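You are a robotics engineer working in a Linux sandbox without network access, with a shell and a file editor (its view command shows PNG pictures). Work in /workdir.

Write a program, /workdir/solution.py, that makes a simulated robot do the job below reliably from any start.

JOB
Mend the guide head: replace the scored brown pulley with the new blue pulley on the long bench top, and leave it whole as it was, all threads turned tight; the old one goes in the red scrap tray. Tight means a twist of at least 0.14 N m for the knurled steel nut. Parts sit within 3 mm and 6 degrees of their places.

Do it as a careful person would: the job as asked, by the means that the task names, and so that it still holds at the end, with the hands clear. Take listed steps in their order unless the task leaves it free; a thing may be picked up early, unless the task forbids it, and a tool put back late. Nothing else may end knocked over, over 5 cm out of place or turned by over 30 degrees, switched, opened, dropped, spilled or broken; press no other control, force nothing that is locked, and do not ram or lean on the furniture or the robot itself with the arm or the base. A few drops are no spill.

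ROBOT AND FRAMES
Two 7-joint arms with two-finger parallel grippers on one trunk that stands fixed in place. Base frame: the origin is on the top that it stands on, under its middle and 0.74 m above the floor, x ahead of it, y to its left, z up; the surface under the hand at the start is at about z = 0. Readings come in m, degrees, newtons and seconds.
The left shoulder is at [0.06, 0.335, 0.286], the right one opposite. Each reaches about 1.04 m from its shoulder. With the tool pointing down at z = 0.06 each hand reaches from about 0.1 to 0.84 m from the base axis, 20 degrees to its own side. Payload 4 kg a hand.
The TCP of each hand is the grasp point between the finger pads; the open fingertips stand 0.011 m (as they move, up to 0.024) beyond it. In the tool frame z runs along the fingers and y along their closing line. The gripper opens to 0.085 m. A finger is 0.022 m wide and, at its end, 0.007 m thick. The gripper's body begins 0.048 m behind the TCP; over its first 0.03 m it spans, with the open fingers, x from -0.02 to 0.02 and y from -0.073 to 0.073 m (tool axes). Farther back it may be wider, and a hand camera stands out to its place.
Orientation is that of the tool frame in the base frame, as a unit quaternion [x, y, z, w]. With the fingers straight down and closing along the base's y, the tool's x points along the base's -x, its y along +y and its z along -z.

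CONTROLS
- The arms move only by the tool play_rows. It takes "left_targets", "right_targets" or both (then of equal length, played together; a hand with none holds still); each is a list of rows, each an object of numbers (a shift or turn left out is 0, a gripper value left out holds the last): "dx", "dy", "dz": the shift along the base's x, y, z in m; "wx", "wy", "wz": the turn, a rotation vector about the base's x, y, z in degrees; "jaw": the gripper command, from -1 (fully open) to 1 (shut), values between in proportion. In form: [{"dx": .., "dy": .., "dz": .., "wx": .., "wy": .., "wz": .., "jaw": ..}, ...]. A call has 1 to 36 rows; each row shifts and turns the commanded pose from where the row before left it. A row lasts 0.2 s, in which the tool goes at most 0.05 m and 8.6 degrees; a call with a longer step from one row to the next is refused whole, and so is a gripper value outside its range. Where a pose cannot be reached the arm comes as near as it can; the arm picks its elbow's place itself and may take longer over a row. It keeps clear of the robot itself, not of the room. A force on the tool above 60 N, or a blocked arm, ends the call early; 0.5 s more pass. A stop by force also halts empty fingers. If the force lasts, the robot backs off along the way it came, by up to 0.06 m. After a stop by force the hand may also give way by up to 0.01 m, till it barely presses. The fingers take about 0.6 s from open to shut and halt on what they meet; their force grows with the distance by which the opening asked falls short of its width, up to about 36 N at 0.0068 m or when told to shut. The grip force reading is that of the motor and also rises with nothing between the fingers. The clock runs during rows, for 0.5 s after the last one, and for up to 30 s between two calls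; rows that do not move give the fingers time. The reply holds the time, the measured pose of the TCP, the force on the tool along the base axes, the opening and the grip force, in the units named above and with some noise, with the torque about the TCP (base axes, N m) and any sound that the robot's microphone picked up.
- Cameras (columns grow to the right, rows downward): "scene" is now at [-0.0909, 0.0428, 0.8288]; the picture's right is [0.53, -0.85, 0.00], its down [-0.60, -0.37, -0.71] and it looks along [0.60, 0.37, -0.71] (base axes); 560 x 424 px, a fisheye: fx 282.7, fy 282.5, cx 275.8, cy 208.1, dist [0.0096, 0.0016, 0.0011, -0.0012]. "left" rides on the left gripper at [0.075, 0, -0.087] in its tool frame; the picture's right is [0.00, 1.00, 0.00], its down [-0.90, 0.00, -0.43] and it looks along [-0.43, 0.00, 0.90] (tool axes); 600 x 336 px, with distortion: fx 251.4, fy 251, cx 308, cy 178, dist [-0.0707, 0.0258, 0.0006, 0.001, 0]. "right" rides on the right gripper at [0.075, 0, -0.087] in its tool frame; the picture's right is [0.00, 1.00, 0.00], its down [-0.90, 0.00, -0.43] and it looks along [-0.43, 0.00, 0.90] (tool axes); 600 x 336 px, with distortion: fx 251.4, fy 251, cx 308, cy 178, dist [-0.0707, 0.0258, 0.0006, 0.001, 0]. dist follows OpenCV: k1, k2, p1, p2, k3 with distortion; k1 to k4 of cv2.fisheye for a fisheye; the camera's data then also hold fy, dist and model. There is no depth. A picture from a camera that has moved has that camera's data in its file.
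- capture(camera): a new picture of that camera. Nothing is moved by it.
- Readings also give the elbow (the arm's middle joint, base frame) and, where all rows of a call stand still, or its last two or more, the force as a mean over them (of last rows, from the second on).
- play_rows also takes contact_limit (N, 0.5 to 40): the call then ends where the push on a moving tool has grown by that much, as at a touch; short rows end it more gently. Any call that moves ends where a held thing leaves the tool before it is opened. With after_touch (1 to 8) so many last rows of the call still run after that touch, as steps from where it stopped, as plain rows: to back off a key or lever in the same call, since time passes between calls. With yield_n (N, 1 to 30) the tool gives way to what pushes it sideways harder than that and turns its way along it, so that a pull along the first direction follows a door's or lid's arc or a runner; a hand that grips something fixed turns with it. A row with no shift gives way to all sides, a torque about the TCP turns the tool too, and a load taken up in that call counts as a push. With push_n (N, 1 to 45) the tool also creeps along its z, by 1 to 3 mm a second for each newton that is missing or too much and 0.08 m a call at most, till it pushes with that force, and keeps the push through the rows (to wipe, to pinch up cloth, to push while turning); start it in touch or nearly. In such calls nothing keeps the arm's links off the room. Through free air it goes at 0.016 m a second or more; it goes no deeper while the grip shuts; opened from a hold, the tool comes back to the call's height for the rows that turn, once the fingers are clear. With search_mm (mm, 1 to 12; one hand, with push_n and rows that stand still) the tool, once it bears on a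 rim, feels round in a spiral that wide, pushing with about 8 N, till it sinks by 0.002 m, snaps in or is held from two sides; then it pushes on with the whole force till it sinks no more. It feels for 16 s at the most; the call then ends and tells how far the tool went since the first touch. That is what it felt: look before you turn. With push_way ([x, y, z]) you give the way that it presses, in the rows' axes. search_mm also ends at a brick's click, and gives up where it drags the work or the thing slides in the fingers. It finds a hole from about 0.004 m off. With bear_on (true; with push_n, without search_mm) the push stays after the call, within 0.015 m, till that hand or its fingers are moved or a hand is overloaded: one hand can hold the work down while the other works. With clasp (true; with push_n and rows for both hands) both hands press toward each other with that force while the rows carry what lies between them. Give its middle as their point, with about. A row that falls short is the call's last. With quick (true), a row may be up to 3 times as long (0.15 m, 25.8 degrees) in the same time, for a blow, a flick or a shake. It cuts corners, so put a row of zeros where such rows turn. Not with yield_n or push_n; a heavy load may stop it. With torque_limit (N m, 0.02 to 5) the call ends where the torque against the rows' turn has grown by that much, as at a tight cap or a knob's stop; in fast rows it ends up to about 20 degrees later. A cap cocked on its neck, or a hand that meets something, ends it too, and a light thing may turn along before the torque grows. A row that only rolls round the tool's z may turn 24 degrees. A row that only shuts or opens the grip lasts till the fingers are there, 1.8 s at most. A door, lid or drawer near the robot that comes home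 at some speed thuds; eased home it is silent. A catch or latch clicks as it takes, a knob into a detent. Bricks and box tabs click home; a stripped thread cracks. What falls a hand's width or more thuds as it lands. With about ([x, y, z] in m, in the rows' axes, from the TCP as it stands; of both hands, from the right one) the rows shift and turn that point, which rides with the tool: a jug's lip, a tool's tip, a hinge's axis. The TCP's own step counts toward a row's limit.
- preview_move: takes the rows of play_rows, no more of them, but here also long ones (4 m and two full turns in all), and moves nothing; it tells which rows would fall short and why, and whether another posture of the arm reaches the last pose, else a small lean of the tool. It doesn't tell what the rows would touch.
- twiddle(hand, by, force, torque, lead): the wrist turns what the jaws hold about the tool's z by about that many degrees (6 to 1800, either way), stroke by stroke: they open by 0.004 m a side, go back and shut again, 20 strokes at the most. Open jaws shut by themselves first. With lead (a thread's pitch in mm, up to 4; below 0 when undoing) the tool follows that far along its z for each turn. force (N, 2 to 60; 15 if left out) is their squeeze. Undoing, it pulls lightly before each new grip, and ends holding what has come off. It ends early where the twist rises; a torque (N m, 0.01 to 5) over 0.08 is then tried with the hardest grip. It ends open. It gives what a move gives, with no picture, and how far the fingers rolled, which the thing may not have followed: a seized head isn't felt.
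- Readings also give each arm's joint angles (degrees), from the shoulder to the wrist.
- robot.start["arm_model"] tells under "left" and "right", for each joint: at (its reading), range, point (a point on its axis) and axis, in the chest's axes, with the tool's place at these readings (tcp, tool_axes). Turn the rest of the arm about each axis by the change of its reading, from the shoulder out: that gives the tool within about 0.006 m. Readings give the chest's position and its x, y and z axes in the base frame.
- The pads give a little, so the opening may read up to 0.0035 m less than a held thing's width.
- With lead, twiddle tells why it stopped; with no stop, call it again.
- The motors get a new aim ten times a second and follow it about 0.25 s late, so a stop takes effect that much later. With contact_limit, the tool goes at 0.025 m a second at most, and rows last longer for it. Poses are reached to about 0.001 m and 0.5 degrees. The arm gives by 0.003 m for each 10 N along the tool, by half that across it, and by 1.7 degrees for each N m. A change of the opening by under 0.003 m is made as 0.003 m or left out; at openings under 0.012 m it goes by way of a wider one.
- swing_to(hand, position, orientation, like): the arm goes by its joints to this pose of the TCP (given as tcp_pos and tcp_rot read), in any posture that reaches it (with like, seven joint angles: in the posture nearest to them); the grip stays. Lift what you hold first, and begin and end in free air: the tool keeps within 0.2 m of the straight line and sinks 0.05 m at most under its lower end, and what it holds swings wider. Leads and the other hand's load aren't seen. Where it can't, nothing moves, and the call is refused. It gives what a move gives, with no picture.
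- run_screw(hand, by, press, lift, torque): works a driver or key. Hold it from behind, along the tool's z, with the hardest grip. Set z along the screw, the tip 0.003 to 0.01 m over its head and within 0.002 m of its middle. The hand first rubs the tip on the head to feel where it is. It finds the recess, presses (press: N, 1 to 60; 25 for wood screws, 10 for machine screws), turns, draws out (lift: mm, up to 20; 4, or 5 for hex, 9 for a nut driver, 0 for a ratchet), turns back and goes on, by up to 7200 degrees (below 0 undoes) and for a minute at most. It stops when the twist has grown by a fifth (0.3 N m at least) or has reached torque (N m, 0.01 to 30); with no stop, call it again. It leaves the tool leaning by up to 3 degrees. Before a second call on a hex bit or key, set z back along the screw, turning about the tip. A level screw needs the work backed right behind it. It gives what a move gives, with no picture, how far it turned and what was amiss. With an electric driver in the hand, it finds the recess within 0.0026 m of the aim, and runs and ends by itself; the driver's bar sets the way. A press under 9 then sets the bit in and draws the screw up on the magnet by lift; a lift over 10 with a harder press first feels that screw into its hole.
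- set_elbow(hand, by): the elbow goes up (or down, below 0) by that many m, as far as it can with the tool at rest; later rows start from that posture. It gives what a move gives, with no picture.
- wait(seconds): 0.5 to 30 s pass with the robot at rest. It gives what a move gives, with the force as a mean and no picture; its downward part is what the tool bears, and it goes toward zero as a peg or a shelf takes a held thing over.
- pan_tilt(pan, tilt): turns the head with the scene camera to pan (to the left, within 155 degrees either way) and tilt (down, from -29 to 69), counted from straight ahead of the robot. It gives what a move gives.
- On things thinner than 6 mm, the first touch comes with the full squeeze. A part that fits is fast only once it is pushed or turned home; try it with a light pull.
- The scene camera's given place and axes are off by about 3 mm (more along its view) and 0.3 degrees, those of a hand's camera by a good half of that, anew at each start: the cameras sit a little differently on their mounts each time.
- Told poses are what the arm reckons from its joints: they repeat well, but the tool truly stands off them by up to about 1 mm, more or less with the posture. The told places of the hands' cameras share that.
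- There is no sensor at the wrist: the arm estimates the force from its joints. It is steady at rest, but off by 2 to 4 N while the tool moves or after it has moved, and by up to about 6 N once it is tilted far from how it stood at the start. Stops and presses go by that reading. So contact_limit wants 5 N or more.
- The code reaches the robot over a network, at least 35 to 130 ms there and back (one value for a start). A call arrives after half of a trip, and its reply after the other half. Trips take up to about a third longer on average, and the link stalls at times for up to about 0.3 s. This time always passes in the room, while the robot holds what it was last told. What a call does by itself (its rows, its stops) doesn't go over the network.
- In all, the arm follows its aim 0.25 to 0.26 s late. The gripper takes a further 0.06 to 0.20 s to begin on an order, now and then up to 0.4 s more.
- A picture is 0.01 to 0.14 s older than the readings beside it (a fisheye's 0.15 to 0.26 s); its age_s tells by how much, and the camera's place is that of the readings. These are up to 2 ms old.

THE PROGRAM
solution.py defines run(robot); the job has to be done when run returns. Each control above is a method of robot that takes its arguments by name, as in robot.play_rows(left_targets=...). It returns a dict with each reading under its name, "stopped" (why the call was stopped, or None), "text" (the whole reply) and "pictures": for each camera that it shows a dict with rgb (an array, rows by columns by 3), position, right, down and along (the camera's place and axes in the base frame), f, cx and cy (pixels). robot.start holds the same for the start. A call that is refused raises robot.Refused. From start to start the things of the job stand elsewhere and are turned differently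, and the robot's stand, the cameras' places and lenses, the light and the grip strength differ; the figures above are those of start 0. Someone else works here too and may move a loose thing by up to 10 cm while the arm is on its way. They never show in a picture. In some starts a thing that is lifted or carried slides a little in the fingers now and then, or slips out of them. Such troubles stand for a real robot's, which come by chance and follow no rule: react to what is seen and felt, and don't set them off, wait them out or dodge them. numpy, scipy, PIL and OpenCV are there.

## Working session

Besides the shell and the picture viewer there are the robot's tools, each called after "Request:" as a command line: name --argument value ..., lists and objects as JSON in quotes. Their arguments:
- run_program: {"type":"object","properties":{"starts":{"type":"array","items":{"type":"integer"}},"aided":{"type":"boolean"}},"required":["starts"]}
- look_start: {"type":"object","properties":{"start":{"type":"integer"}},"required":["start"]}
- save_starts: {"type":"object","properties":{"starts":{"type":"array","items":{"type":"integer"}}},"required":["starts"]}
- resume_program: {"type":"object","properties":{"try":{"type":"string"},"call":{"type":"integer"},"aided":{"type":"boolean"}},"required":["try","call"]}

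Start 0 reads:
t: 0.0
left_tcp_pos: [0.377, 0.501, 0.3753]
left_tcp_rot: [0.0, 1.0, 0.0, 0.0]
left_force: [0.0, 0.0, 0.0]
left_torque: [0.01, 0.0, 0.0]
left_width: 0.0853
left_gripper_force: 0.1
left_joint angles: [-2.5, 6.2, 29.9, 88.0, -3.1, 86.6, -147.6]
left_elbow: [0.1091, 0.3382, 0.7041]
right_tcp_pos: [0.3691, 0.0714, 0.3241]
right_tcp_rot: [0.0, 1.0, 0.0, 0.0]
right_force: [0.1, 0.0, 0.2]
right_torque: [0.01, 0.0, -0.01]
right_width: 0.0853
right_gripper_force: 0.1
right_joint angles: [52.5, 27.3, 0.6, 67.5, -0.3, 85.2, 128.0]
right_elbow: [0.1819, -0.18, 0.6599]
chest position: [-0.0001, 0.0001, 0.2858]
chest axes: [[1.0, 0.0, 0.0], [0.0, 1.0, 0.0], [0.0, 0.0, 1.0]]
head pan, tilt: [31.7, 45.0]
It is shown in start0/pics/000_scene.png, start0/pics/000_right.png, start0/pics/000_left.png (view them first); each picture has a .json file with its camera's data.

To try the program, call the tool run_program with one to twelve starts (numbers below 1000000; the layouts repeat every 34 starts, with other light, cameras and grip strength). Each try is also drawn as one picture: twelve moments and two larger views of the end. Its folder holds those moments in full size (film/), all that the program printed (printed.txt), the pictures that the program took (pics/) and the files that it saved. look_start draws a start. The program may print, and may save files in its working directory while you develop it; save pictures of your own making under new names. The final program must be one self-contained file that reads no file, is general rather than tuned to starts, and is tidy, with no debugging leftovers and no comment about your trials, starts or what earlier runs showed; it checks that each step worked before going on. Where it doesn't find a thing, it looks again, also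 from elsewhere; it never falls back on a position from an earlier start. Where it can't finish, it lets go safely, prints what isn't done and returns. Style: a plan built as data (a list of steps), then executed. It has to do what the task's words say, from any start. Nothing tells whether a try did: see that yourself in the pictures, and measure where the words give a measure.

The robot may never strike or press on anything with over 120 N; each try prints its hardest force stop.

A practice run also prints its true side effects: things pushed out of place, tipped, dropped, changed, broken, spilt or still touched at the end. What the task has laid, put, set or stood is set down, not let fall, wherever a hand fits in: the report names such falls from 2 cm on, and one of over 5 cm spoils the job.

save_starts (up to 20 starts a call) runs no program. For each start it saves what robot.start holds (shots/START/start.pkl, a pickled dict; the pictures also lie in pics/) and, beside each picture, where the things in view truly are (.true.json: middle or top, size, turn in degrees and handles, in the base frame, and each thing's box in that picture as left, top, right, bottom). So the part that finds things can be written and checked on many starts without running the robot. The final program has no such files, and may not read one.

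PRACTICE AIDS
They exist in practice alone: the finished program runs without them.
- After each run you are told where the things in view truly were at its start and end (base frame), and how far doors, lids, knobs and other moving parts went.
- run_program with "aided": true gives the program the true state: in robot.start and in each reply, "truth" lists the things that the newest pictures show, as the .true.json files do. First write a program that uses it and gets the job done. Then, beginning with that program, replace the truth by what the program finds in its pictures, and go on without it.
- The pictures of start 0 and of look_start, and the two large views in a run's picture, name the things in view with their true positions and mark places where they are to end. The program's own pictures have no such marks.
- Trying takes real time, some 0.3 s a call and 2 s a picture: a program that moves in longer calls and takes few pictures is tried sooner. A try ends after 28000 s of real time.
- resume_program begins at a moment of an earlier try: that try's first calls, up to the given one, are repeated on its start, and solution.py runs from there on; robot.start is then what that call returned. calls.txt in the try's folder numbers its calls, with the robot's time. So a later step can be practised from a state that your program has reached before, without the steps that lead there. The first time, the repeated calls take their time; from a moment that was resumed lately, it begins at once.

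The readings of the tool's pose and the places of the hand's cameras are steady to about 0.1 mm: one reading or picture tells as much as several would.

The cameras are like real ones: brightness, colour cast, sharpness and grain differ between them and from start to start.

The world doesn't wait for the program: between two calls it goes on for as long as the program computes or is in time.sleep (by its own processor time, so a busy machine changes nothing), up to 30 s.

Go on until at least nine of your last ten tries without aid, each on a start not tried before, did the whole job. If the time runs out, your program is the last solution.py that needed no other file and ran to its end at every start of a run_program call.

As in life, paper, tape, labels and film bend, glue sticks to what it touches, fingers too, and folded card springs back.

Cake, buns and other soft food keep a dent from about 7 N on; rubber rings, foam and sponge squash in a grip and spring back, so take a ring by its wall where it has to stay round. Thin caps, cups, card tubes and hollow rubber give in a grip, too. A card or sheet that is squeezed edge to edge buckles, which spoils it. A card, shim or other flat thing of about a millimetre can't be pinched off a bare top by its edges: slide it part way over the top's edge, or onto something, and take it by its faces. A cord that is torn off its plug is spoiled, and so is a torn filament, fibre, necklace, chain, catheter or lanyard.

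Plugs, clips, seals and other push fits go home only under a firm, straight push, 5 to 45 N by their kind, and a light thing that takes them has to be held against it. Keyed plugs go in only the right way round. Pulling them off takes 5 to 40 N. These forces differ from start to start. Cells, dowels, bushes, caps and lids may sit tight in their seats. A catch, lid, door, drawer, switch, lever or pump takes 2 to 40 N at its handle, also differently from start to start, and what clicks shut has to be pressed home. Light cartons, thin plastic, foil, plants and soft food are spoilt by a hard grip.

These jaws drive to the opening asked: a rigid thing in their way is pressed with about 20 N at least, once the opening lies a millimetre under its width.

```bash
cd /workdir; ls -laR . | head -50; cat start0/pics/*.json; nproc; free -g; python3 -c "import cv2, scipy, numpy, sys; print(cv2.__version__, scipy.__version__, numpy.__version__, sys.version)"
```

```text
.:
total 16
drwxr-xr-x  4 agent agent 4096 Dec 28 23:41 .
drwxr-xr-x 22 root  root  4096 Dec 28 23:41 ..
drwxr-xr-x  2 agent agent 4096 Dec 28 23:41 pics
drwxr-xr-x  3 agent agent 4096 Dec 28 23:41 start0

./pics:
total 8
drwxr-xr-x 2 agent agent 4096 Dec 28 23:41 .
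drwxr-xr-x 4 agent agent 4096 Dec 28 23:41 ..

./start0:
total 12
drwxr-xr-x 3 agent agent 4096 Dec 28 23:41 .
drwxr-xr-x 4 agent agent 4096 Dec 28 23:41 ..
drwxr-xr-x 2 agent agent 4096 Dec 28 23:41 pics

./start0/pics:
total 964
drwxr-xr-x 2 agent agent   4096 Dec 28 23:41 .
drwxr-xr-x 3 agent agent   4096 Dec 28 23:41 ..
-rw-r--r-- 1 agent agent    271 Jan  1  1970 000_left.json
-rw-r--r-- 1 agent agent 257337 Jan  1  1970 000_left.png
-rw-r--r-- 1 agent agent    272 Jan  1  1970 000_right.json
-rw-r--r-- 1 agent agent 314637 Jan  1  1970 000_right.png
-rw-r--r-- 1 agent agent    275 Jan  1  1970 000_scene.json
-rw-r--r-- 1 agent agent 390875 Jan  1  1970 000_scene.png
{"position": [0.3022, 0.5012, 0.4614], "right": [0.0003, 1.0, -0.0], "down": [0.9037, -0.0002, 0.4282], "along": [0.4282, -0.0001, -0.9037], "f": 251.4, "cx": 308.0, "cy": 178.0, "fy": 251.0, "dist": [-0.0707, 0.0258, 0.0006, 0.001, 0], "model": "radial", "age_s": 0.019}{"position": [0.2944, 0.0707, 0.4098], "right": [0.0002, 1.0, 0.0008], "down": [0.9037, -0.0005, 0.4283], "along": [0.4283, 0.0006, -0.9037], "f": 251.4, "cx": 308.0, "cy": 178.0, "fy": 251.0, "dist": [-0.0707, 0.0258, 0.0006, 0.001, 0], "model": "radial", "age_s": 0.043}{"position": [-0.0909, 0.0428, 0.8288], "right": [0.5257, -0.8507, 0.0], "down": [-0.6018, -0.3719, -0.7067], "along": [0.6012, 0.3715, -0.7075], "f": 282.7, "cx": 275.8, "cy": 208.1, "fy": 282.5, "dist": [0.0096, 0.0016, 0.0011, -0.0012], "model": "fisheye", "age_s": 0.237}2
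               total        used        free      shared  buff/cache   available
Mem:               3           0           3           0           0           3
Swap:              0           0           0
4.12.0 1.16.1 2.3.5 3.13.15 (main, Aug  5 2026, 12:25:43) [GCC 15.3.0]
```

View /workdir/start0/pics/000_scene.png

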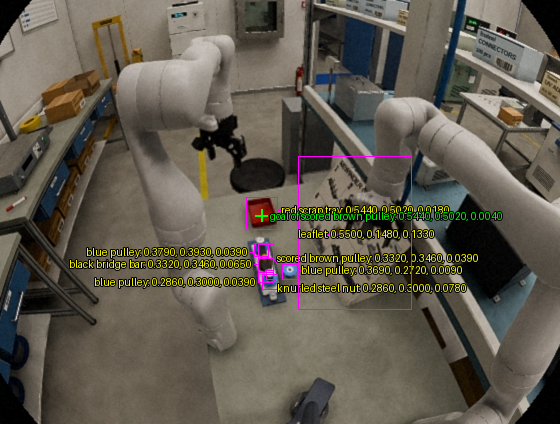

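View /workdir/start0/pics/000_right.png

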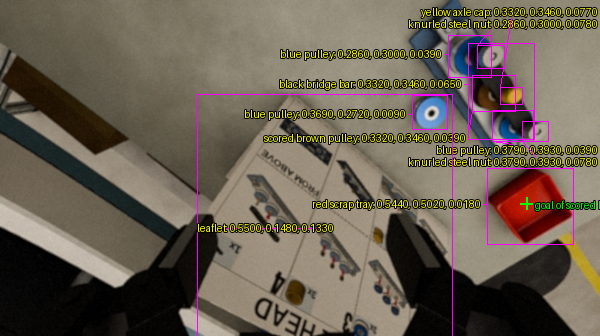

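View /workdir/start0/pics/000_left.png

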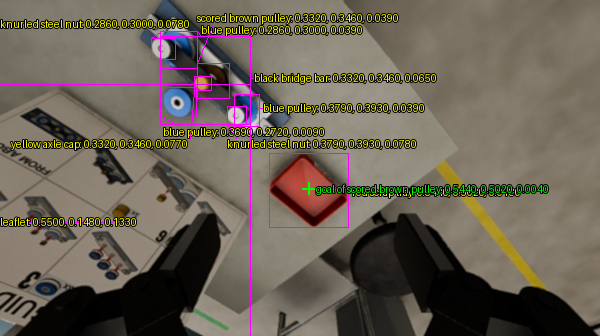

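Request:
save_starts --starts '[0,1,2,3,4,5,6,7,8,9,10,11,12,13,14,15,16,17,18,19]'

```text
shots/0: start.pkl, pics/000_scene.true.json, pics/000_right.true.json, pics/000_left.true.json
shots/1: start.pkl, pics/000_scene.true.json, pics/000_right.true.json, pics/000_left.true.json
shots/2: start.pkl, pics/000_scene.true.json, pics/000_right.true.json, pics/000_left.true.json
shots/3: start.pkl, pics/000_scene.true.json, pics/000_right.true.json, pics/000_left.true.json
shots/4: start.pkl, pics/000_scene.true.json, pics/000_right.true.json, pics/000_left.true.json
shots/5: start.pkl, pics/000_scene.true.json, pics/000_right.true.json, pics/000_left.true.json
shots/6: start.pkl, pics/000_scene.true.json, pics/000_right.true.json, pics/000_left.true.json
shots/7: start.pkl, pics/000_scene.true.json, pics/000_right.true.json, pics/000_left.true.json
shots/8: start.pkl, pics/000_scene.true.json, pics/000_right.true.json, pics/000_left.true.json
shots/9: start.pkl, pics/000_scene.true.json, pics/000_right.true.json, pics/000_left.true.json
shots/10: start.pkl, pics/000_scene.true.json, pics/000_right.true.json, pics/000_left.true.json
shots/11: start.pkl, pics/000_scene.true.json, pics/000_right.true.json, pics/000_left.true.json
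shots/12: start.pkl, pics/000_scene.true.json, pics/000_right.true.json, pics/000_left.true.json
shots/13: start.pkl, pics/000_scene.true.json, pics/000_right.true.json, pics/000_left.true.json
shots/14: start.pkl, pics/000_scene.true.json, pics/000_right.true.json, pics/000_left.true.json
shots/15: start.pkl, pics/000_scene.true.json, pics/000_right.true.json, pics/000_left.true.json
shots/16: start.pkl, pics/000_scene.true.json, pics/000_right.true.json, pics/000_left.true.json
shots/17: start.pkl, pics/000_scene.true.json, pics/000_right.true.json, pics/000_left.true.json
shots/18: start.pkl, pics/000_scene.true.json, pics/000_right.true.json, pics/000_left.true.json
shots/19: start.pkl, pics/000_scene.true.json, pics/000_right.true.json, pics/000_left.true.json
```

```bash
cd /workdir; ls shots/0 shots/0/pics; cat shots/0/pics/000_left.true.json; echo; python3 -c "
import pickle
d=pickle.load(open('shots/0/start.pkl','rb'))
for k,v in d.items():
    if k=='pictures':
        for c,p in v.items(): print(c,{a:(b if a!='rgb' else b.shape) for a,b in p.items()})
    else: print(k,repr(v))
"
```

```text
shots/0:
pics
start.pkl

shots/0/pics:
000_left.json
000_left.png
000_left.true.json
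000_right.json
000_right.png
000_right.true.json
000_scene.json
000_scene.png
000_scene.true.json
{"time_s": 0.0, "things": [{"name": "blue pulley", "centre": [0.379, 0.393, 0.039], "size": [0.05, 0.05, 0.018], "yaw": -135.0, "tilt": 0, "foot_top_z": [0.03, 0.048], "box": [234, 94, 259, 126]}, {"name": "blue pulley", "centre": [0.369, 0.272, 0.009], "size": [0.05, 0.05, 0.018], "yaw": 59.0, "tilt": 0, "foot_top_z": [0.0, 0.018], "box": [163, 87, 196, 117]}, {"name": "blue pulley", "centre": [0.286, 0.3, 0.039], "size": [0.05, 0.05, 0.018], "yaw": -135.0, "tilt": 0, "foot_top_z": [0.03, 0.048], "box": [160, 31, 197, 68]}, {"name": "black bridge bar", "centre": [0.332, 0.346, 0.065], "size": [0.164, 0.024, 0.009], "yaw": -135.0, "tilt": 0, "foot_top_z": [0.06, 0.069], "box": [160, 36, 250, 124]}, {"name": "knurled steel nut", "centre": [0.379, 0.393, 0.078], "size": [0.025, 0.025, 0.018], "yaw": -135.0, "tilt": 0, "foot_top_z": [0.069, 0.087], "box": [227, 106, 246, 124]}, {"name": "knurled steel nut", "centre": [0.286, 0.3, 0.078], "size": [0.025, 0.025, 0.018], "yaw": -135.0, "tilt": 0, "foot_top_z": [0.069, 0.087], "box": [151, 38, 175, 59]}, {"name": "yellow axle cap", "centre": [0.332, 0.346, 0.077], "size": [0.019, 0.019, 0.015], "yaw": -135.0, "tilt": 0, "foot_top_z": [0.069, 0.084], "box": [194, 76, 211, 90]}, {"name": "scored brown pulley", "centre": [0.332, 0.346, 0.039], "size": [0.05, 0.05, 0.018], "yaw": -135.0, "tilt": 0, "foot_top_z": [0.03, 0.048], "box": [197, 63, 229, 98]}, {"name": "head scrap", "top": [0.544, 0.502, 0.004], "size": [0.124, 0.094], "yaw": -135.0}, {"name": "leaflet", "centre": [0.55, 0.148, 0.133], "size": [0.42, 0.193, 0.265], "yaw": -131.0, "tilt": 0, "foot_top_z": [0.0, 0.265], "box": [-26, 84, 250, 363]}, {"name": "red scrap tray", "centre":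 [0.544, 0.502, 0.018], "size": [0.13, 0.1, 0.035], "yaw": -135.0, "tilt": 0, "foot_top_z": [0.0, 0.035], "box": [269, 153, 348, 227]}]}
stopped None
text 't: 0.0\nleft_tcp_pos: [0.377, 0.501, 0.3753]\nleft_tcp_rot: [0.0, 1.0, 0.0, 0.0]\nleft_force: [0.0, 0.0, 0.0]\nleft_torque: [0.01, 0.0, 0.0]\nleft_width: 0.0853\nleft_gripper_force: 0.1\nleft_joint angles: [-2.5, 6.2, 29.9, 88.0, -3.1, 86.6, -147.6]\nleft_elbow: [0.1091, 0.3382, 0.7041]\nright_tcp_pos: [0.3691, 0.0714, 0.3241]\nright_tcp_rot: [0.0, 1.0, 0.0, 0.0]\nright_force: [0.1, 0.0, 0.2]\nright_torque: [0.01, 0.0, -0.01]\nright_width: 0.0853\nright_gripper_force: 0.1\nright_joint angles: [52.5, 27.3, 0.6, 67.5, -0.3, 85.2, 128.0]\nright_elbow: [0.1819, -0.18, 0.6599]\nchest position: [-0.0001, 0.0001, 0.2858]\nchest axes: [[1.0, 0.0, 0.0], [0.0, 1.0, 0.0], [0.0, 0.0, 1.0]]\nhead pan, tilt: [31.7, 45.0]'
t 0.0
left_tcp_pos [0.377, 0.501, 0.3753]
left_tcp_rot [0.0, 1.0, 0.0, 0.0]
left_force [0.0, 0.0, 0.0]
left_torque [0.01, 0.0, 0.0]
left_width 0.0853
left_gripper_force 0.1
left_joint angles [-2.5, 6.2, 29.9, 88.0, -3.1, 86.6, -147.6]
left_elbow [0.1091, 0.3382, 0.7041]
right_tcp_pos [0.3691, 0.0714, 0.3241]
right_tcp_rot [0.0, 1.0, 0.0, 0.0]
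right_force [0.1, 0.0, 0.2]
right_torque [0.01, 0.0, -0.01]
right_width 0.0853
right_gripper_force 0.1
right_joint angles [52.5, 27.3, 0.6, 67.5, -0.3, 85.2, 128.0]
right_elbow [0.1819, -0.18, 0.6599]
chest position [-0.0001, 0.0001, 0.2858]
chest axes [[1.0, 0.0, 0.0], [0.0, 1.0, 0.0], [0.0, 0.0, 1.0]]
head pan, tilt [31.7, 45.0]
scene {'position': array([-0.0909,  0.0428,  0.8288]), 'right': array([ 0.5257, -0.8507,  0.    ]), 'down': array([-0.6018, -0.3719, -0.7067]), 'along': array([ 0.6012,  0.3715, -0.7075]), 'f': 282.7, 'cx': 275.8, 'cy': 208.1, 'fy': 282.5, 'dist': array([ 0.0096,  0.0016,  0.0011, -0.0012]), 'model': 'fisheye', 'age_s': 0.237, 'rgb': (424, 560, 3)}
right {'position': array([0.2944, 0.0707, 0.4098]), 'right': array([2.e-04, 1.e+00, 8.e-04]), 'down': array([ 9.037e-01, -5.000e-04,  4.283e-01]), 'along': array([ 4.283e-01,  6.000e-04, -9.037e-01]), 'f': 251.4, 'cx': 308.0, 'cy': 178.0, 'fy': 251.0, 'dist': array([-0.0707,  0.0258,  0.0006,  0.001 ,  0.    ]), 'model': 'radial', 'age_s': 0.043, 'rgb': (336, 600, 3)}
left {'position': array([0.3022, 0.5012, 0.4614]), 'right': array([ 3.e-04,  1.e+00, -0.e+00]), 'down': array([ 9.037e-01, -2.000e-04,  4.282e-01]), 'along': array([ 4.282e-01, -1.000e-04, -9.037e-01]), 'f': 251.4, 'cx': 308.0, 'cy': 178.0, 'fy': 251.0, 'dist': array([-0.0707,  0.0258,  0.0006,  0.001 ,  0.    ]), 'model': 'radial', 'age_s': 0.019, 'rgb': (336, 600, 3)}
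arm_model {'left': {'at': [-2.49, 6.25, 29.92, 87.98, -3.11, 86.62, -147.57], 'range': [[-175.0, 175.0], [-126.0, 126.0], [-175.0, 175.0], [2.0, 145.0], [-175.0, 175.0], [-117.0, 117.0], [-175.0, 175.0]], 'point': [[0.06, 0.33, -0.1283], [0.0598, 0.3354, 0.0], [0.0824, 0.3427, 0.2092], [0.1086, 0.3383, 0.4179], [0.2876, 0.4446, 0.4053], [0.3769, 0.5012, 0.399], [0.377, 0.501, 0.2315]], 'axis': [[0.0, 0.0, -1.0], [-0.0435, 0.9991, 0.0], [0.1088, 0.0047, 0.9941], [-0.5331, 0.8443, 0.0543], [0.8424, 0.5356, -0.0592], [-0.5366, 0.8439, 0.0001], [-0.0003, 0.0, -1.0]], 'slides': [False, False, False, False, False, False, False], 'tcp': [0.3769, 0.501, 0.0895], 'tool_axes': [[-1.0, -0.0004, 0.0003], [-0.0004, 1.0, 0.0], [-0.0003, 0.0, -1.0]]}, 'right': {'at': [52.54, 27.34, 0.56, 67.45, -0.3, 85.19, 128.02], 'range': [[-175.0, 175.0], [-126.0, 126.0], [-175.0, 175.0], [2.0, 145.0], [-175.0, 175.0], [-117.0, 117.0], [-175.0, 175.0]], 'point': [[0.06, -0.33, -0.1283], [0.0643, -0.3333, 0.0], [0.1281, -0.2605, 0.1869], [0.1818, -0.1799, 0.3738], [0.3046, -0.0122, 0.3563], [0.3695, 0.0711, 0.3475], [0.3693, 0.0713, 0.18]], 'axis': [[0.0, 0.0, 1.0], [-0.7937, 0.6083, 0.0], [-0.2793, -0.3645, -0.8883], [-0.7884, 0.6152, -0.0045], [-0.6134, -0.7854, 0.0835], [-0.7881, 0.6156, 0.0008], [0.0004, -0.0007, 1.0]], 'slides': [False, False, False, False, False, False, False], 'tcp': [0.3692, 0.0714, 0.038], 'tool_axes': [[-1.0, -0.0005, 0.0004], [-0.0005, 1.0, 0.0007], [-0.0004, 0.0007, -1.0]]}}
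```

Request:
save_starts --starts '[20,21,22,23,24,25,26,27,28,29,30,31,32,33]'

```text
shots/20: start.pkl, pics/000_scene.true.json, pics/000_right.true.json, pics/000_left.true.json
shots/21: start.pkl, pics/000_scene.true.json, pics/000_right.true.json, pics/000_left.true.json
shots/22: start.pkl, pics/000_scene.true.json, pics/000_right.true.json, pics/000_left.true.json
shots/23: start.pkl, pics/000_scene.true.json, pics/000_right.true.json, pics/000_left.true.json
shots/24: start.pkl, pics/000_scene.true.json, pics/000_right.true.json, pics/000_left.true.json
shots/25: start.pkl, pics/000_scene.true.json, pics/000_right.true.json, pics/000_left.true.json
shots/26: start.pkl, pics/000_scene.true.json, pics/000_right.true.json, pics/000_left.true.json
shots/27: start.pkl, pics/000_scene.true.json, pics/000_right.true.json, pics/000_left.true.json
shots/28: start.pkl, pics/000_scene.true.json, pics/000_right.true.json, pics/000_left.true.json
shots/29: start.pkl, pics/000_scene.true.json, pics/000_right.true.json, pics/000_left.true.json
shots/30: start.pkl, pics/000_scene.true.json, pics/000_right.true.json, pics/000_left.true.json
shots/31: start.pkl, pics/000_scene.true.json, pics/000_right.true.json, pics/000_left.true.json
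shots/32: start.pkl, pics/000_scene.true.json, pics/000_right.true.json, pics/000_left.true.json
shots/33: start.pkl, pics/000_scene.true.json, pics/000_right.true.json, pics/000_left.true.json
```

```bash
cd /workdir; mkdir -p dev; cat > dev/summ.py <<'E'
import json,pickle,glob
for s in range(34):
    d=pickle.load(open(f'shots/{s}/start.pkl','rb'))
    T={}
    for c in ['scene','left','right']:
        for t in json.load(open(f'shots/{s}/pics/000_{c}.true.json'))['things']:
            T[(t['name'],tuple(t.get('centre',t.get('top'))))]=t
    print('==',s,d['left_tcp_pos'],d['right_tcp_pos'],d['head pan, tilt'],d['chest position'])
    for k in sorted(T):
        if k[0]=='head scrap': continue
        t=T[k];print('   ',k[0],k[1],t['size'],t['yaw'])
E
python3 dev/summ.py | head -150
```

```text
== 0 [0.377, 0.501, 0.3753] [0.3691, 0.0714, 0.3241] [31.7, 45.0] [-0.0001, 0.0001, 0.2858]
    black bridge bar (0.332, 0.346, 0.065) [0.164, 0.024, 0.009] -135.0
    blue pulley (0.286, 0.3, 0.039) [0.05, 0.05, 0.018] -135.0
    blue pulley (0.369, 0.272, 0.009) [0.05, 0.05, 0.018] 59.0
    blue pulley (0.379, 0.393, 0.039) [0.05, 0.05, 0.018] -135.0
    knurled steel nut (0.286, 0.3, 0.078) [0.025, 0.025, 0.018] -135.0
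    knurled steel nut (0.379, 0.393, 0.078) [0.025, 0.025, 0.018] -135.0
    leaflet (0.55, 0.148, 0.133) [0.42, 0.193, 0.265] -131.0
    red scrap tray (0.544, 0.502, 0.018) [0.13, 0.1, 0.035] -135.0
    scored brown pulley (0.332, 0.346, 0.039) [0.05, 0.05, 0.018] -135.0
    yellow axle cap (0.332, 0.346, 0.077) [0.019, 0.019, 0.015] -135.0
== 1 [0.4192, 0.5521, 0.3739] [0.3763, 0.0026, 0.3259] [46.6, 44.6] [0.0, -0.0, 0.2859]
    black bridge bar (0.332, 0.346, 0.065) [0.164, 0.024, 0.009] -135.0
    blue pulley (0.178, 0.313, 0.009) [0.05, 0.05, 0.018] 118.0
    blue pulley (0.286, 0.3, 0.039) [0.05, 0.05, 0.018] -135.0
    blue pulley (0.379, 0.393, 0.039) [0.05, 0.05, 0.018] -135.0
    brass spacer (0.286, 0.3, 0.054) [0.018, 0.018, 0.012] -135.0
    knurled steel nut (0.286, 0.3, 0.078) [0.025, 0.025, 0.018] -135.0
    knurled steel nut (0.379, 0.393, 0.078) [0.025, 0.025, 0.018] -135.0
    leaflet (0.55, 0.167, 0.133) [0.42, 0.193, 0.265] -123.0
    red scrap tray (0.544, 0.502, 0.018) [0.13, 0.1, 0.035] -135.0
    scored brown pulley (0.332, 0.346, 0.039) [0.05, 0.05, 0.018] -135.0
    yellow axle cap (0.332, 0.346, 0.077) [0.019, 0.019, 0.015] -135.0
== 2 [0.4296, 0.5038, 0.3685] [0.3734, 0.0453, 0.2847] [13.7, 61.5] [0.0001, 0.0002, 0.2858]
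    black bridge bar (0.332, 0.346, 0.065) [0.164, 0.024, 0.009] -135.0
    blue pulley (0.058, 0.207, 0.009) [0.05, 0.05, 0.018] -137.0
    blue pulley (0.286, 0.3, 0.039) [0.05, 0.05, 0.018] -135.0
    blue pulley (0.379, 0.393, 0.039) [0.05, 0.05, 0.018] -135.0
    brass spacer (0.286, 0.3, 0.054) [0.018, 0.018, 0.012] -135.0
    brass spacer (0.332, 0.346, 0.054) [0.018, 0.018, 0.012] -135.0
    knurled steel nut (0.286, 0.3, 0.078) [0.025, 0.025, 0.018] -135.0
    knurled steel nut (0.379, 0.393, 0.078) [0.025, 0.025, 0.018] -135.0
    leaflet (0.434, 0.113, 0.133) [0.42, 0.193, 0.265] -127.0
    red scrap tray (0.544, 0.502, 0.018) [0.13, 0.1, 0.035] -135.0
    scored brown pulley (0.332, 0.346, 0.039) [0.05, 0.05, 0.018] -135.0
    yellow axle cap (0.332, 0.346, 0.077) [0.019, 0.019, 0.015] -135.0
== 3 [0.4601, 0.4826, 0.3781] [0.3718, 0.0602, 0.3106] [7.2, 64.8] [-0.0, 0.0001, 0.2858]
    black bridge bar (0.332, 0.346, 0.065) [0.164, 0.024, 0.009] -135.0
    blue pulley (0.206, 0.334, 0.009) [0.05, 0.05, 0.018] 44.0
    blue pulley (0.286, 0.3, 0.039) [0.05, 0.05, 0.018] -135.0
    blue pulley (0.379, 0.393, 0.039) [0.05, 0.05, 0.018] -135.0
    brass spacer (0.286, 0.3, 0.054) [0.018, 0.018, 0.012] -135.0
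    knurled steel nut (0.286, 0.3, 0.078) [0.025, 0.025, 0.018] -135.0
    knurled steel nut (0.379, 0.393, 0.078) [0.025, 0.025, 0.018] -135.0
    leaflet (0.431, 0.081, 0.133) [0.42, 0.193, 0.265] -124.0
    red scrap tray (0.544, 0.502, 0.018) [0.13, 0.1, 0.035] -135.0
    scored brown pulley (0.332, 0.346, 0.039) [0.05, 0.05, 0.018] -135.0
    yellow axle cap (0.332, 0.346, 0.077) [0.019, 0.019, 0.015] -135.0
== 4 [0.3933, 0.5919, 0.3582] [0.3754, 0.0286, 0.2986] [71.6, 68.8] [0.0002, 0.0, 0.286]
    black bridge bar (0.332, 0.346, 0.065) [0.164, 0.024, 0.009] -135.0
    blue pulley (0.286, 0.3, 0.039) [0.05, 0.05, 0.018] -135.0
    blue pulley (0.302, 0.461, 0.009) [0.05, 0.05, 0.018] -68.0
    blue pulley (0.379, 0.393, 0.039) [0.05, 0.05, 0.018] -135.0
    brass spacer (0.286, 0.3, 0.054) [0.018, 0.018, 0.012] -135.0
    brass spacer (0.332, 0.346, 0.054) [0.018, 0.018, 0.012] -135.0
    knurled steel nut (0.286, 0.3, 0.078) [0.025, 0.025, 0.018] -135.0
    knurled steel nut (0.379, 0.393, 0.078) [0.025, 0.025, 0.018] -135.0
    leaflet (0.424, 0.115, 0.133) [0.42, 0.193, 0.265] -133.0
    red scrap tray (0.544, 0.502, 0.018) [0.13, 0.1, 0.035] -135.0
    scored brown pulley (0.332, 0.346, 0.039) [0.05, 0.05, 0.018] -135.0
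    yellow axle cap (0.332, 0.346, 0.077) [0.019, 0.019, 0.015] -135.0
== 5 [0.4309, 0.5221, 0.3261] [0.3758, 0.0212, 0.2919] [49.8, 37.6] [-0.0, -0.0001, 0.2858]
    black bridge bar (0.332, 0.346, 0.065) [0.164, 0.024, 0.009] -135.0
    blue pulley (0.187, 0.337, 0.009) [0.05, 0.05, 0.018] -26.0
    blue pulley (0.286, 0.3, 0.039) [0.05, 0.05, 0.018] -135.0
    blue pulley (0.379, 0.393, 0.039) [0.05, 0.05, 0.018] -135.0
    brass spacer (0.286, 0.3, 0.054) [0.018, 0.018, 0.012] -135.0
    brass spacer (0.332, 0.346, 0.054) [0.018, 0.018, 0.012] -135.0
    knurled steel nut (0.286, 0.3, 0.078) [0.025, 0.025, 0.018] -135.0
    knurled steel nut (0.379, 0.393, 0.078) [0.025, 0.025, 0.018] -135.0
    leaflet (0.569, 0.223, 0.133) [0.42, 0.193, 0.265] -142.0
    red scrap tray (0.317, 0.476, 0.018) [0.13, 0.1, 0.035] 54.0
    scored brown pulley (0.332, 0.346, 0.039) [0.05, 0.05, 0.018] -135.0
    yellow axle cap (0.332, 0.346, 0.077) [0.019, 0.019, 0.015] -135.0
== 6 [0.4431, 0.4711, 0.3432] [0.3763, 0.0045, 0.3082] [32.2, 36.9] [-0.0002, 0.0, 0.2859]
    black bridge bar (0.332, 0.346, 0.065) [0.164, 0.024, 0.009] -135.0
    blue pulley (0.23, 0.387, 0.009) [0.05, 0.05, 0.018] 38.0
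    blue pulley (0.286, 0.3, 0.039) [0.05, 0.05, 0.018] -135.0
    blue pulley (0.379, 0.393, 0.039) [0.05, 0.05, 0.018] -135.0
    brass spacer (0.286, 0.3, 0.054) [0.018, 0.018, 0.012] -135.0
    brass spacer (0.332, 0.346, 0.054) [0.018, 0.018, 0.012] -135.0
    knurled steel nut (0.286, 0.3, 0.078) [0.025, 0.025, 0.018] -135.0
    knurled steel nut (0.379, 0.393, 0.078) [0.025, 0.025, 0.018] -135.0
    leaflet (0.577, 0.207, 0.133) [0.42, 0.193, 0.265] -128.0
    red scrap tray (0.544, 0.502, 0.018) [0.13, 0.1, 0.035] -135.0
    scored brown pulley (0.332, 0.346, 0.039) [0.05, 0.05, 0.018] -135.0
    yellow axle cap (0.332, 0.346, 0.077) [0.019, 0.019, 0.015] -135.0
== 7 [0.3991, 0.469, 0.3717] [0.3752, 0.0292, 0.2853] [33.6, 65.6] [0.0001, -0.0, 0.286]
    black bridge bar (0.368, 0.382, 0.065) [0.164, 0.024, 0.009] -135.0
    blue pulley (0.321, 0.335, 0.039) [0.05, 0.05, 0.018] -135.0
    blue pulley (0.34, 0.252, 0.009) [0.05, 0.05, 0.018] -5.0
    blue pulley (0.414, 0.429, 0.039) [0.05, 0.05, 0.018] -135.0
    brass spacer (0.321, 0.335, 0.054) [0.018, 0.018, 0.012] -135.0
    brass spacer (0.368, 0.382, 0.054) [0.018, 0.018, 0.012] -135.0
    knurled steel nut (0.321, 0.335, 0.078) [0.025, 0.025, 0.018] -135.0
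    knurled steel nut (0.414, 0.429, 0.078) [0.025, 0.025, 0.018] -135.0
    leaflet (0.586, 0.218, 0.133) [0.42, 0.193, 0.265] -150.0
    red scrap tray (0.58, 0.537, 0.018) [0.13, 0.1, 0.035] -135.0
    scored brown pulley (0.368, 0.382, 0.039) [0.05, 0.05, 0.018] -135.0
    yellow axle cap (0.368, 0.382, 0.077) [0.019, 0.019, 0.015] -135.0
== 8 [0.3958, 0.5416, 0.352] [0.3767, 0.0088, 0.3787] [19.8, 45.3] [0.0, -0.0002, 0.2859]
    black bridge bar (0.332, 0.346, 0.065) [0.164, 0.024, 0.009] -135.0
    blue pulley (0.286, 0.3, 0.039) [0.05, 0.05, 0.018] -135.0
    blue pulley (0.379, 0.393, 0.039) [0.05, 0.05, 0.018] -135.0
    blue pulley (0.445, 0.349, 0.009) [0.05, 0.05, 0.018] -106.0
    knurled steel nut (0.286, 0.3, 0.078) [0.025, 0.025, 0.018] -135.0
    knurled steel nut (0.379, 0.393, 0.078) [0.025, 0.025, 0.018] -135.0
    leaflet (0.509, 0.165, 0.133) [0.42, 0.193, 0.265] -131.0
    red scrap tray (0.544, 0.502, 0.018) [0.13, 0.1, 0.035] -135.0
    scored brown pulley (0.332, 0.346, 0.039) [0.05, 0.05, 0.018] -135.0
    yellow axle cap (0.332, 0.346, 0.077) [0.019, 0.019, 0.015] -135.0
== 9 [0.4195, 0.466, 0.35] [0.3721, 0.0547, 0.3515] [13.4, 59.2] [-0.0002, -0.0001, 0.2858]
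    black bridge bar (0.368, 0.382, 0.065) [0.164, 0.024, 0.009] -135.0
    blue pulley (0.12, 0.252, 0.009) [0.05, 0.05, 0.018] -130.0
    blue pulley (0.321, 0.335, 0.039) [0.05, 0.05, 0.018] -135.0
    blue pulley (0.414, 0.429, 0.039) [0.05, 0.05, 0.018] -135.0
    knurled steel nut (0.321, 0.335, 0.078) [0.025, 0.025, 0.018] -135.0
    knurled steel nut (0.414, 0.429, 0.078) [0.025, 0.025, 0.018] -135.0
    leaflet (0.443, 0.177, 0.133) [0.42, 0.193, 0.265] -117.0
    red scrap tray (0.58, 0.537, 0.018) [0.13, 0.1, 0.035] -135.0
    scored brown pulley (0.368, 0.382, 0.039) [0.05, 0.05, 0.018] -135.0
    yellow axle cap (0.368, 0.382, 0.077) [0.019, 0.019, 0.015] -135.0
== 10 [0.3894, 0.5345, 0.3109] [0.37, 0.0694, 0.3779] [50.5, 65.2] [-0.0001, -0.0001, 0.2858]
    black bridge bar (0.297, 0.382, 0.065) [0.164, 0.024, 0.009] -135.0
    blue pulley (0.25, 0.335, 0.039) [0.05, 0.05, 0.018] -135.0
    blue pulley (0.344, 0.429, 0.039) [0.05, 0.05, 0.018] -135.0
    blue pulley (0.376, 0.354, 0.009) [0.05, 0.05, 0.018] 120.0
    knurled steel nut (0.25, 0.335, 0.078) [0.025, 0.025, 0.018] -135.0
    knurled steel nut (0.344, 0.429, 0.078) [0.025, 0.025, 0.018] -135.0
    leaflet (0.494, 0.168, 0.133) [0.42, 0.193, 0.265] -123.0
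    red scrap tray (0.509, 0.537, 0.018) [0.13, 0.1, 0.035] -135.0
    scored brown pulley (0.297, 0.382, 0.039) [0.05, 0.05, 0.018] -135.0
    yellow axle cap (0.297, 0.382, 0.077) [0.019, 0.019, 0.015] -135.0
== 11 [0.468, 0.5888, 0.2779] [0.3762, 0.0046, 0.374] [30.8, 68.8] [-0.0, -0.0001, 0.2858]
    black bridge bar (0.332, 0.346, 0.065) [0.164, 0.024, 0.009] -135.0
    blue pulley (0.267, 0.472, 0.009) [0.05, 0.05, 0.018] 86.0
    blue pulley (0.286, 0.3, 0.039) [0.05, 0.05, 0.018] -135.0
    blue pulley (0.379, 0.393, 0.039) [0.05, 0.05, 0.018] -135.0
    brass spacer (0.286, 0.3, 0.054) [0.018, 0.018, 0.012] -135.0
    knurled steel nut (0.286, 0.3, 0.078) [0.025, 0.025, 0.018] -135.0
    knurled steel nut (0.379, 0.393, 0.078) [0.025, 0.025, 0.018] -135.0
    leaflet (0.533, 0.153, 0.133) [0.42, 0.193, 0.265] -130.0
    red scrap tray (0.544, 0.502, 0.018) [0.13, 0.1, 0.035] -135.0
    scored brown pulley (0.332, 0.346, 0.039) [0.05, 0.05, 0.018] -135.0
    yellow axle cap (0.332, 0.346, 0.077) [0.019, 0.019, 0.015] -135.0
== 12 [0.3989, 0.6094, 0.3572] [0.3754, 0.0002, 0.2924] [10.9, 62.5] [0.0002, 0.0001, 0.2856]
    black bridge bar (0.332, 0.346, 0.065) [0.164, 0.024, 0.009] -135.0
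    blue pulley (0.261, 0.085, 0.009) [0.05, 0.05, 0.018] -57.0
    blue pulley (0.286, 0.3, 0.039) [0.05, 0.05, 0.018] -135.0
    blue pulley (0.379, 0.393, 0.039) [0.05, 0.05, 0.018] -135.0Traceback (most recent call last):
  File "/workdir/dev/summ.py", line 8, in <module>
    print('==',s,d['left_tcp_pos'],d['right_tcp_pos'],d['head pan, tilt'],d['chest position'])
    ~~~~~^^^^^^^^^^^^^^^^^^^^^^^^^^^^^^^^^^^^^^^^^^^^^^^^^^^^^^^^^^^^^^^^^^^^^^^^^^^^^^^^^^^^^
BrokenPipeError: [Errno 32] Broken pipe
```

```bash
cd /workdir; cat > dev/mont.py <<'E'
import pickle,sys,numpy as np,cv2
def mont(ss,cam,out,cols=3):
    ims=[]
    for s in ss:
        d=pickle.load(open(f'shots/{s}/start.pkl','rb'))
        im=d['pictures'][cam]['rgb'][...,::-1].copy()
        cv2.putText(im,str(s),(5,25),0,0.8,(0,255,255),2); ims.append(im)
    H=max(i.shape[0] for i in ims);W=max(i.shape[1] for i in ims)
    ims=[cv2.copyMakeBorder(i,0,H-i.shape[0],0,W-i.shape[1],0) for i in ims]
    while len(ims)%cols: ims.append(ims[0]*0)
    cv2.imwrite(out,np.vstack([np.hstack(ims[i:i+cols]) for i in range(0,len(ims),cols)]))
mont(range(9),'scene','dev/m1.png');mont(range(12),'left','dev/m2.png');mont(range(12),'right','dev/m3.png')
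E
python3 dev/mont.py
```

```text
(no output)
```

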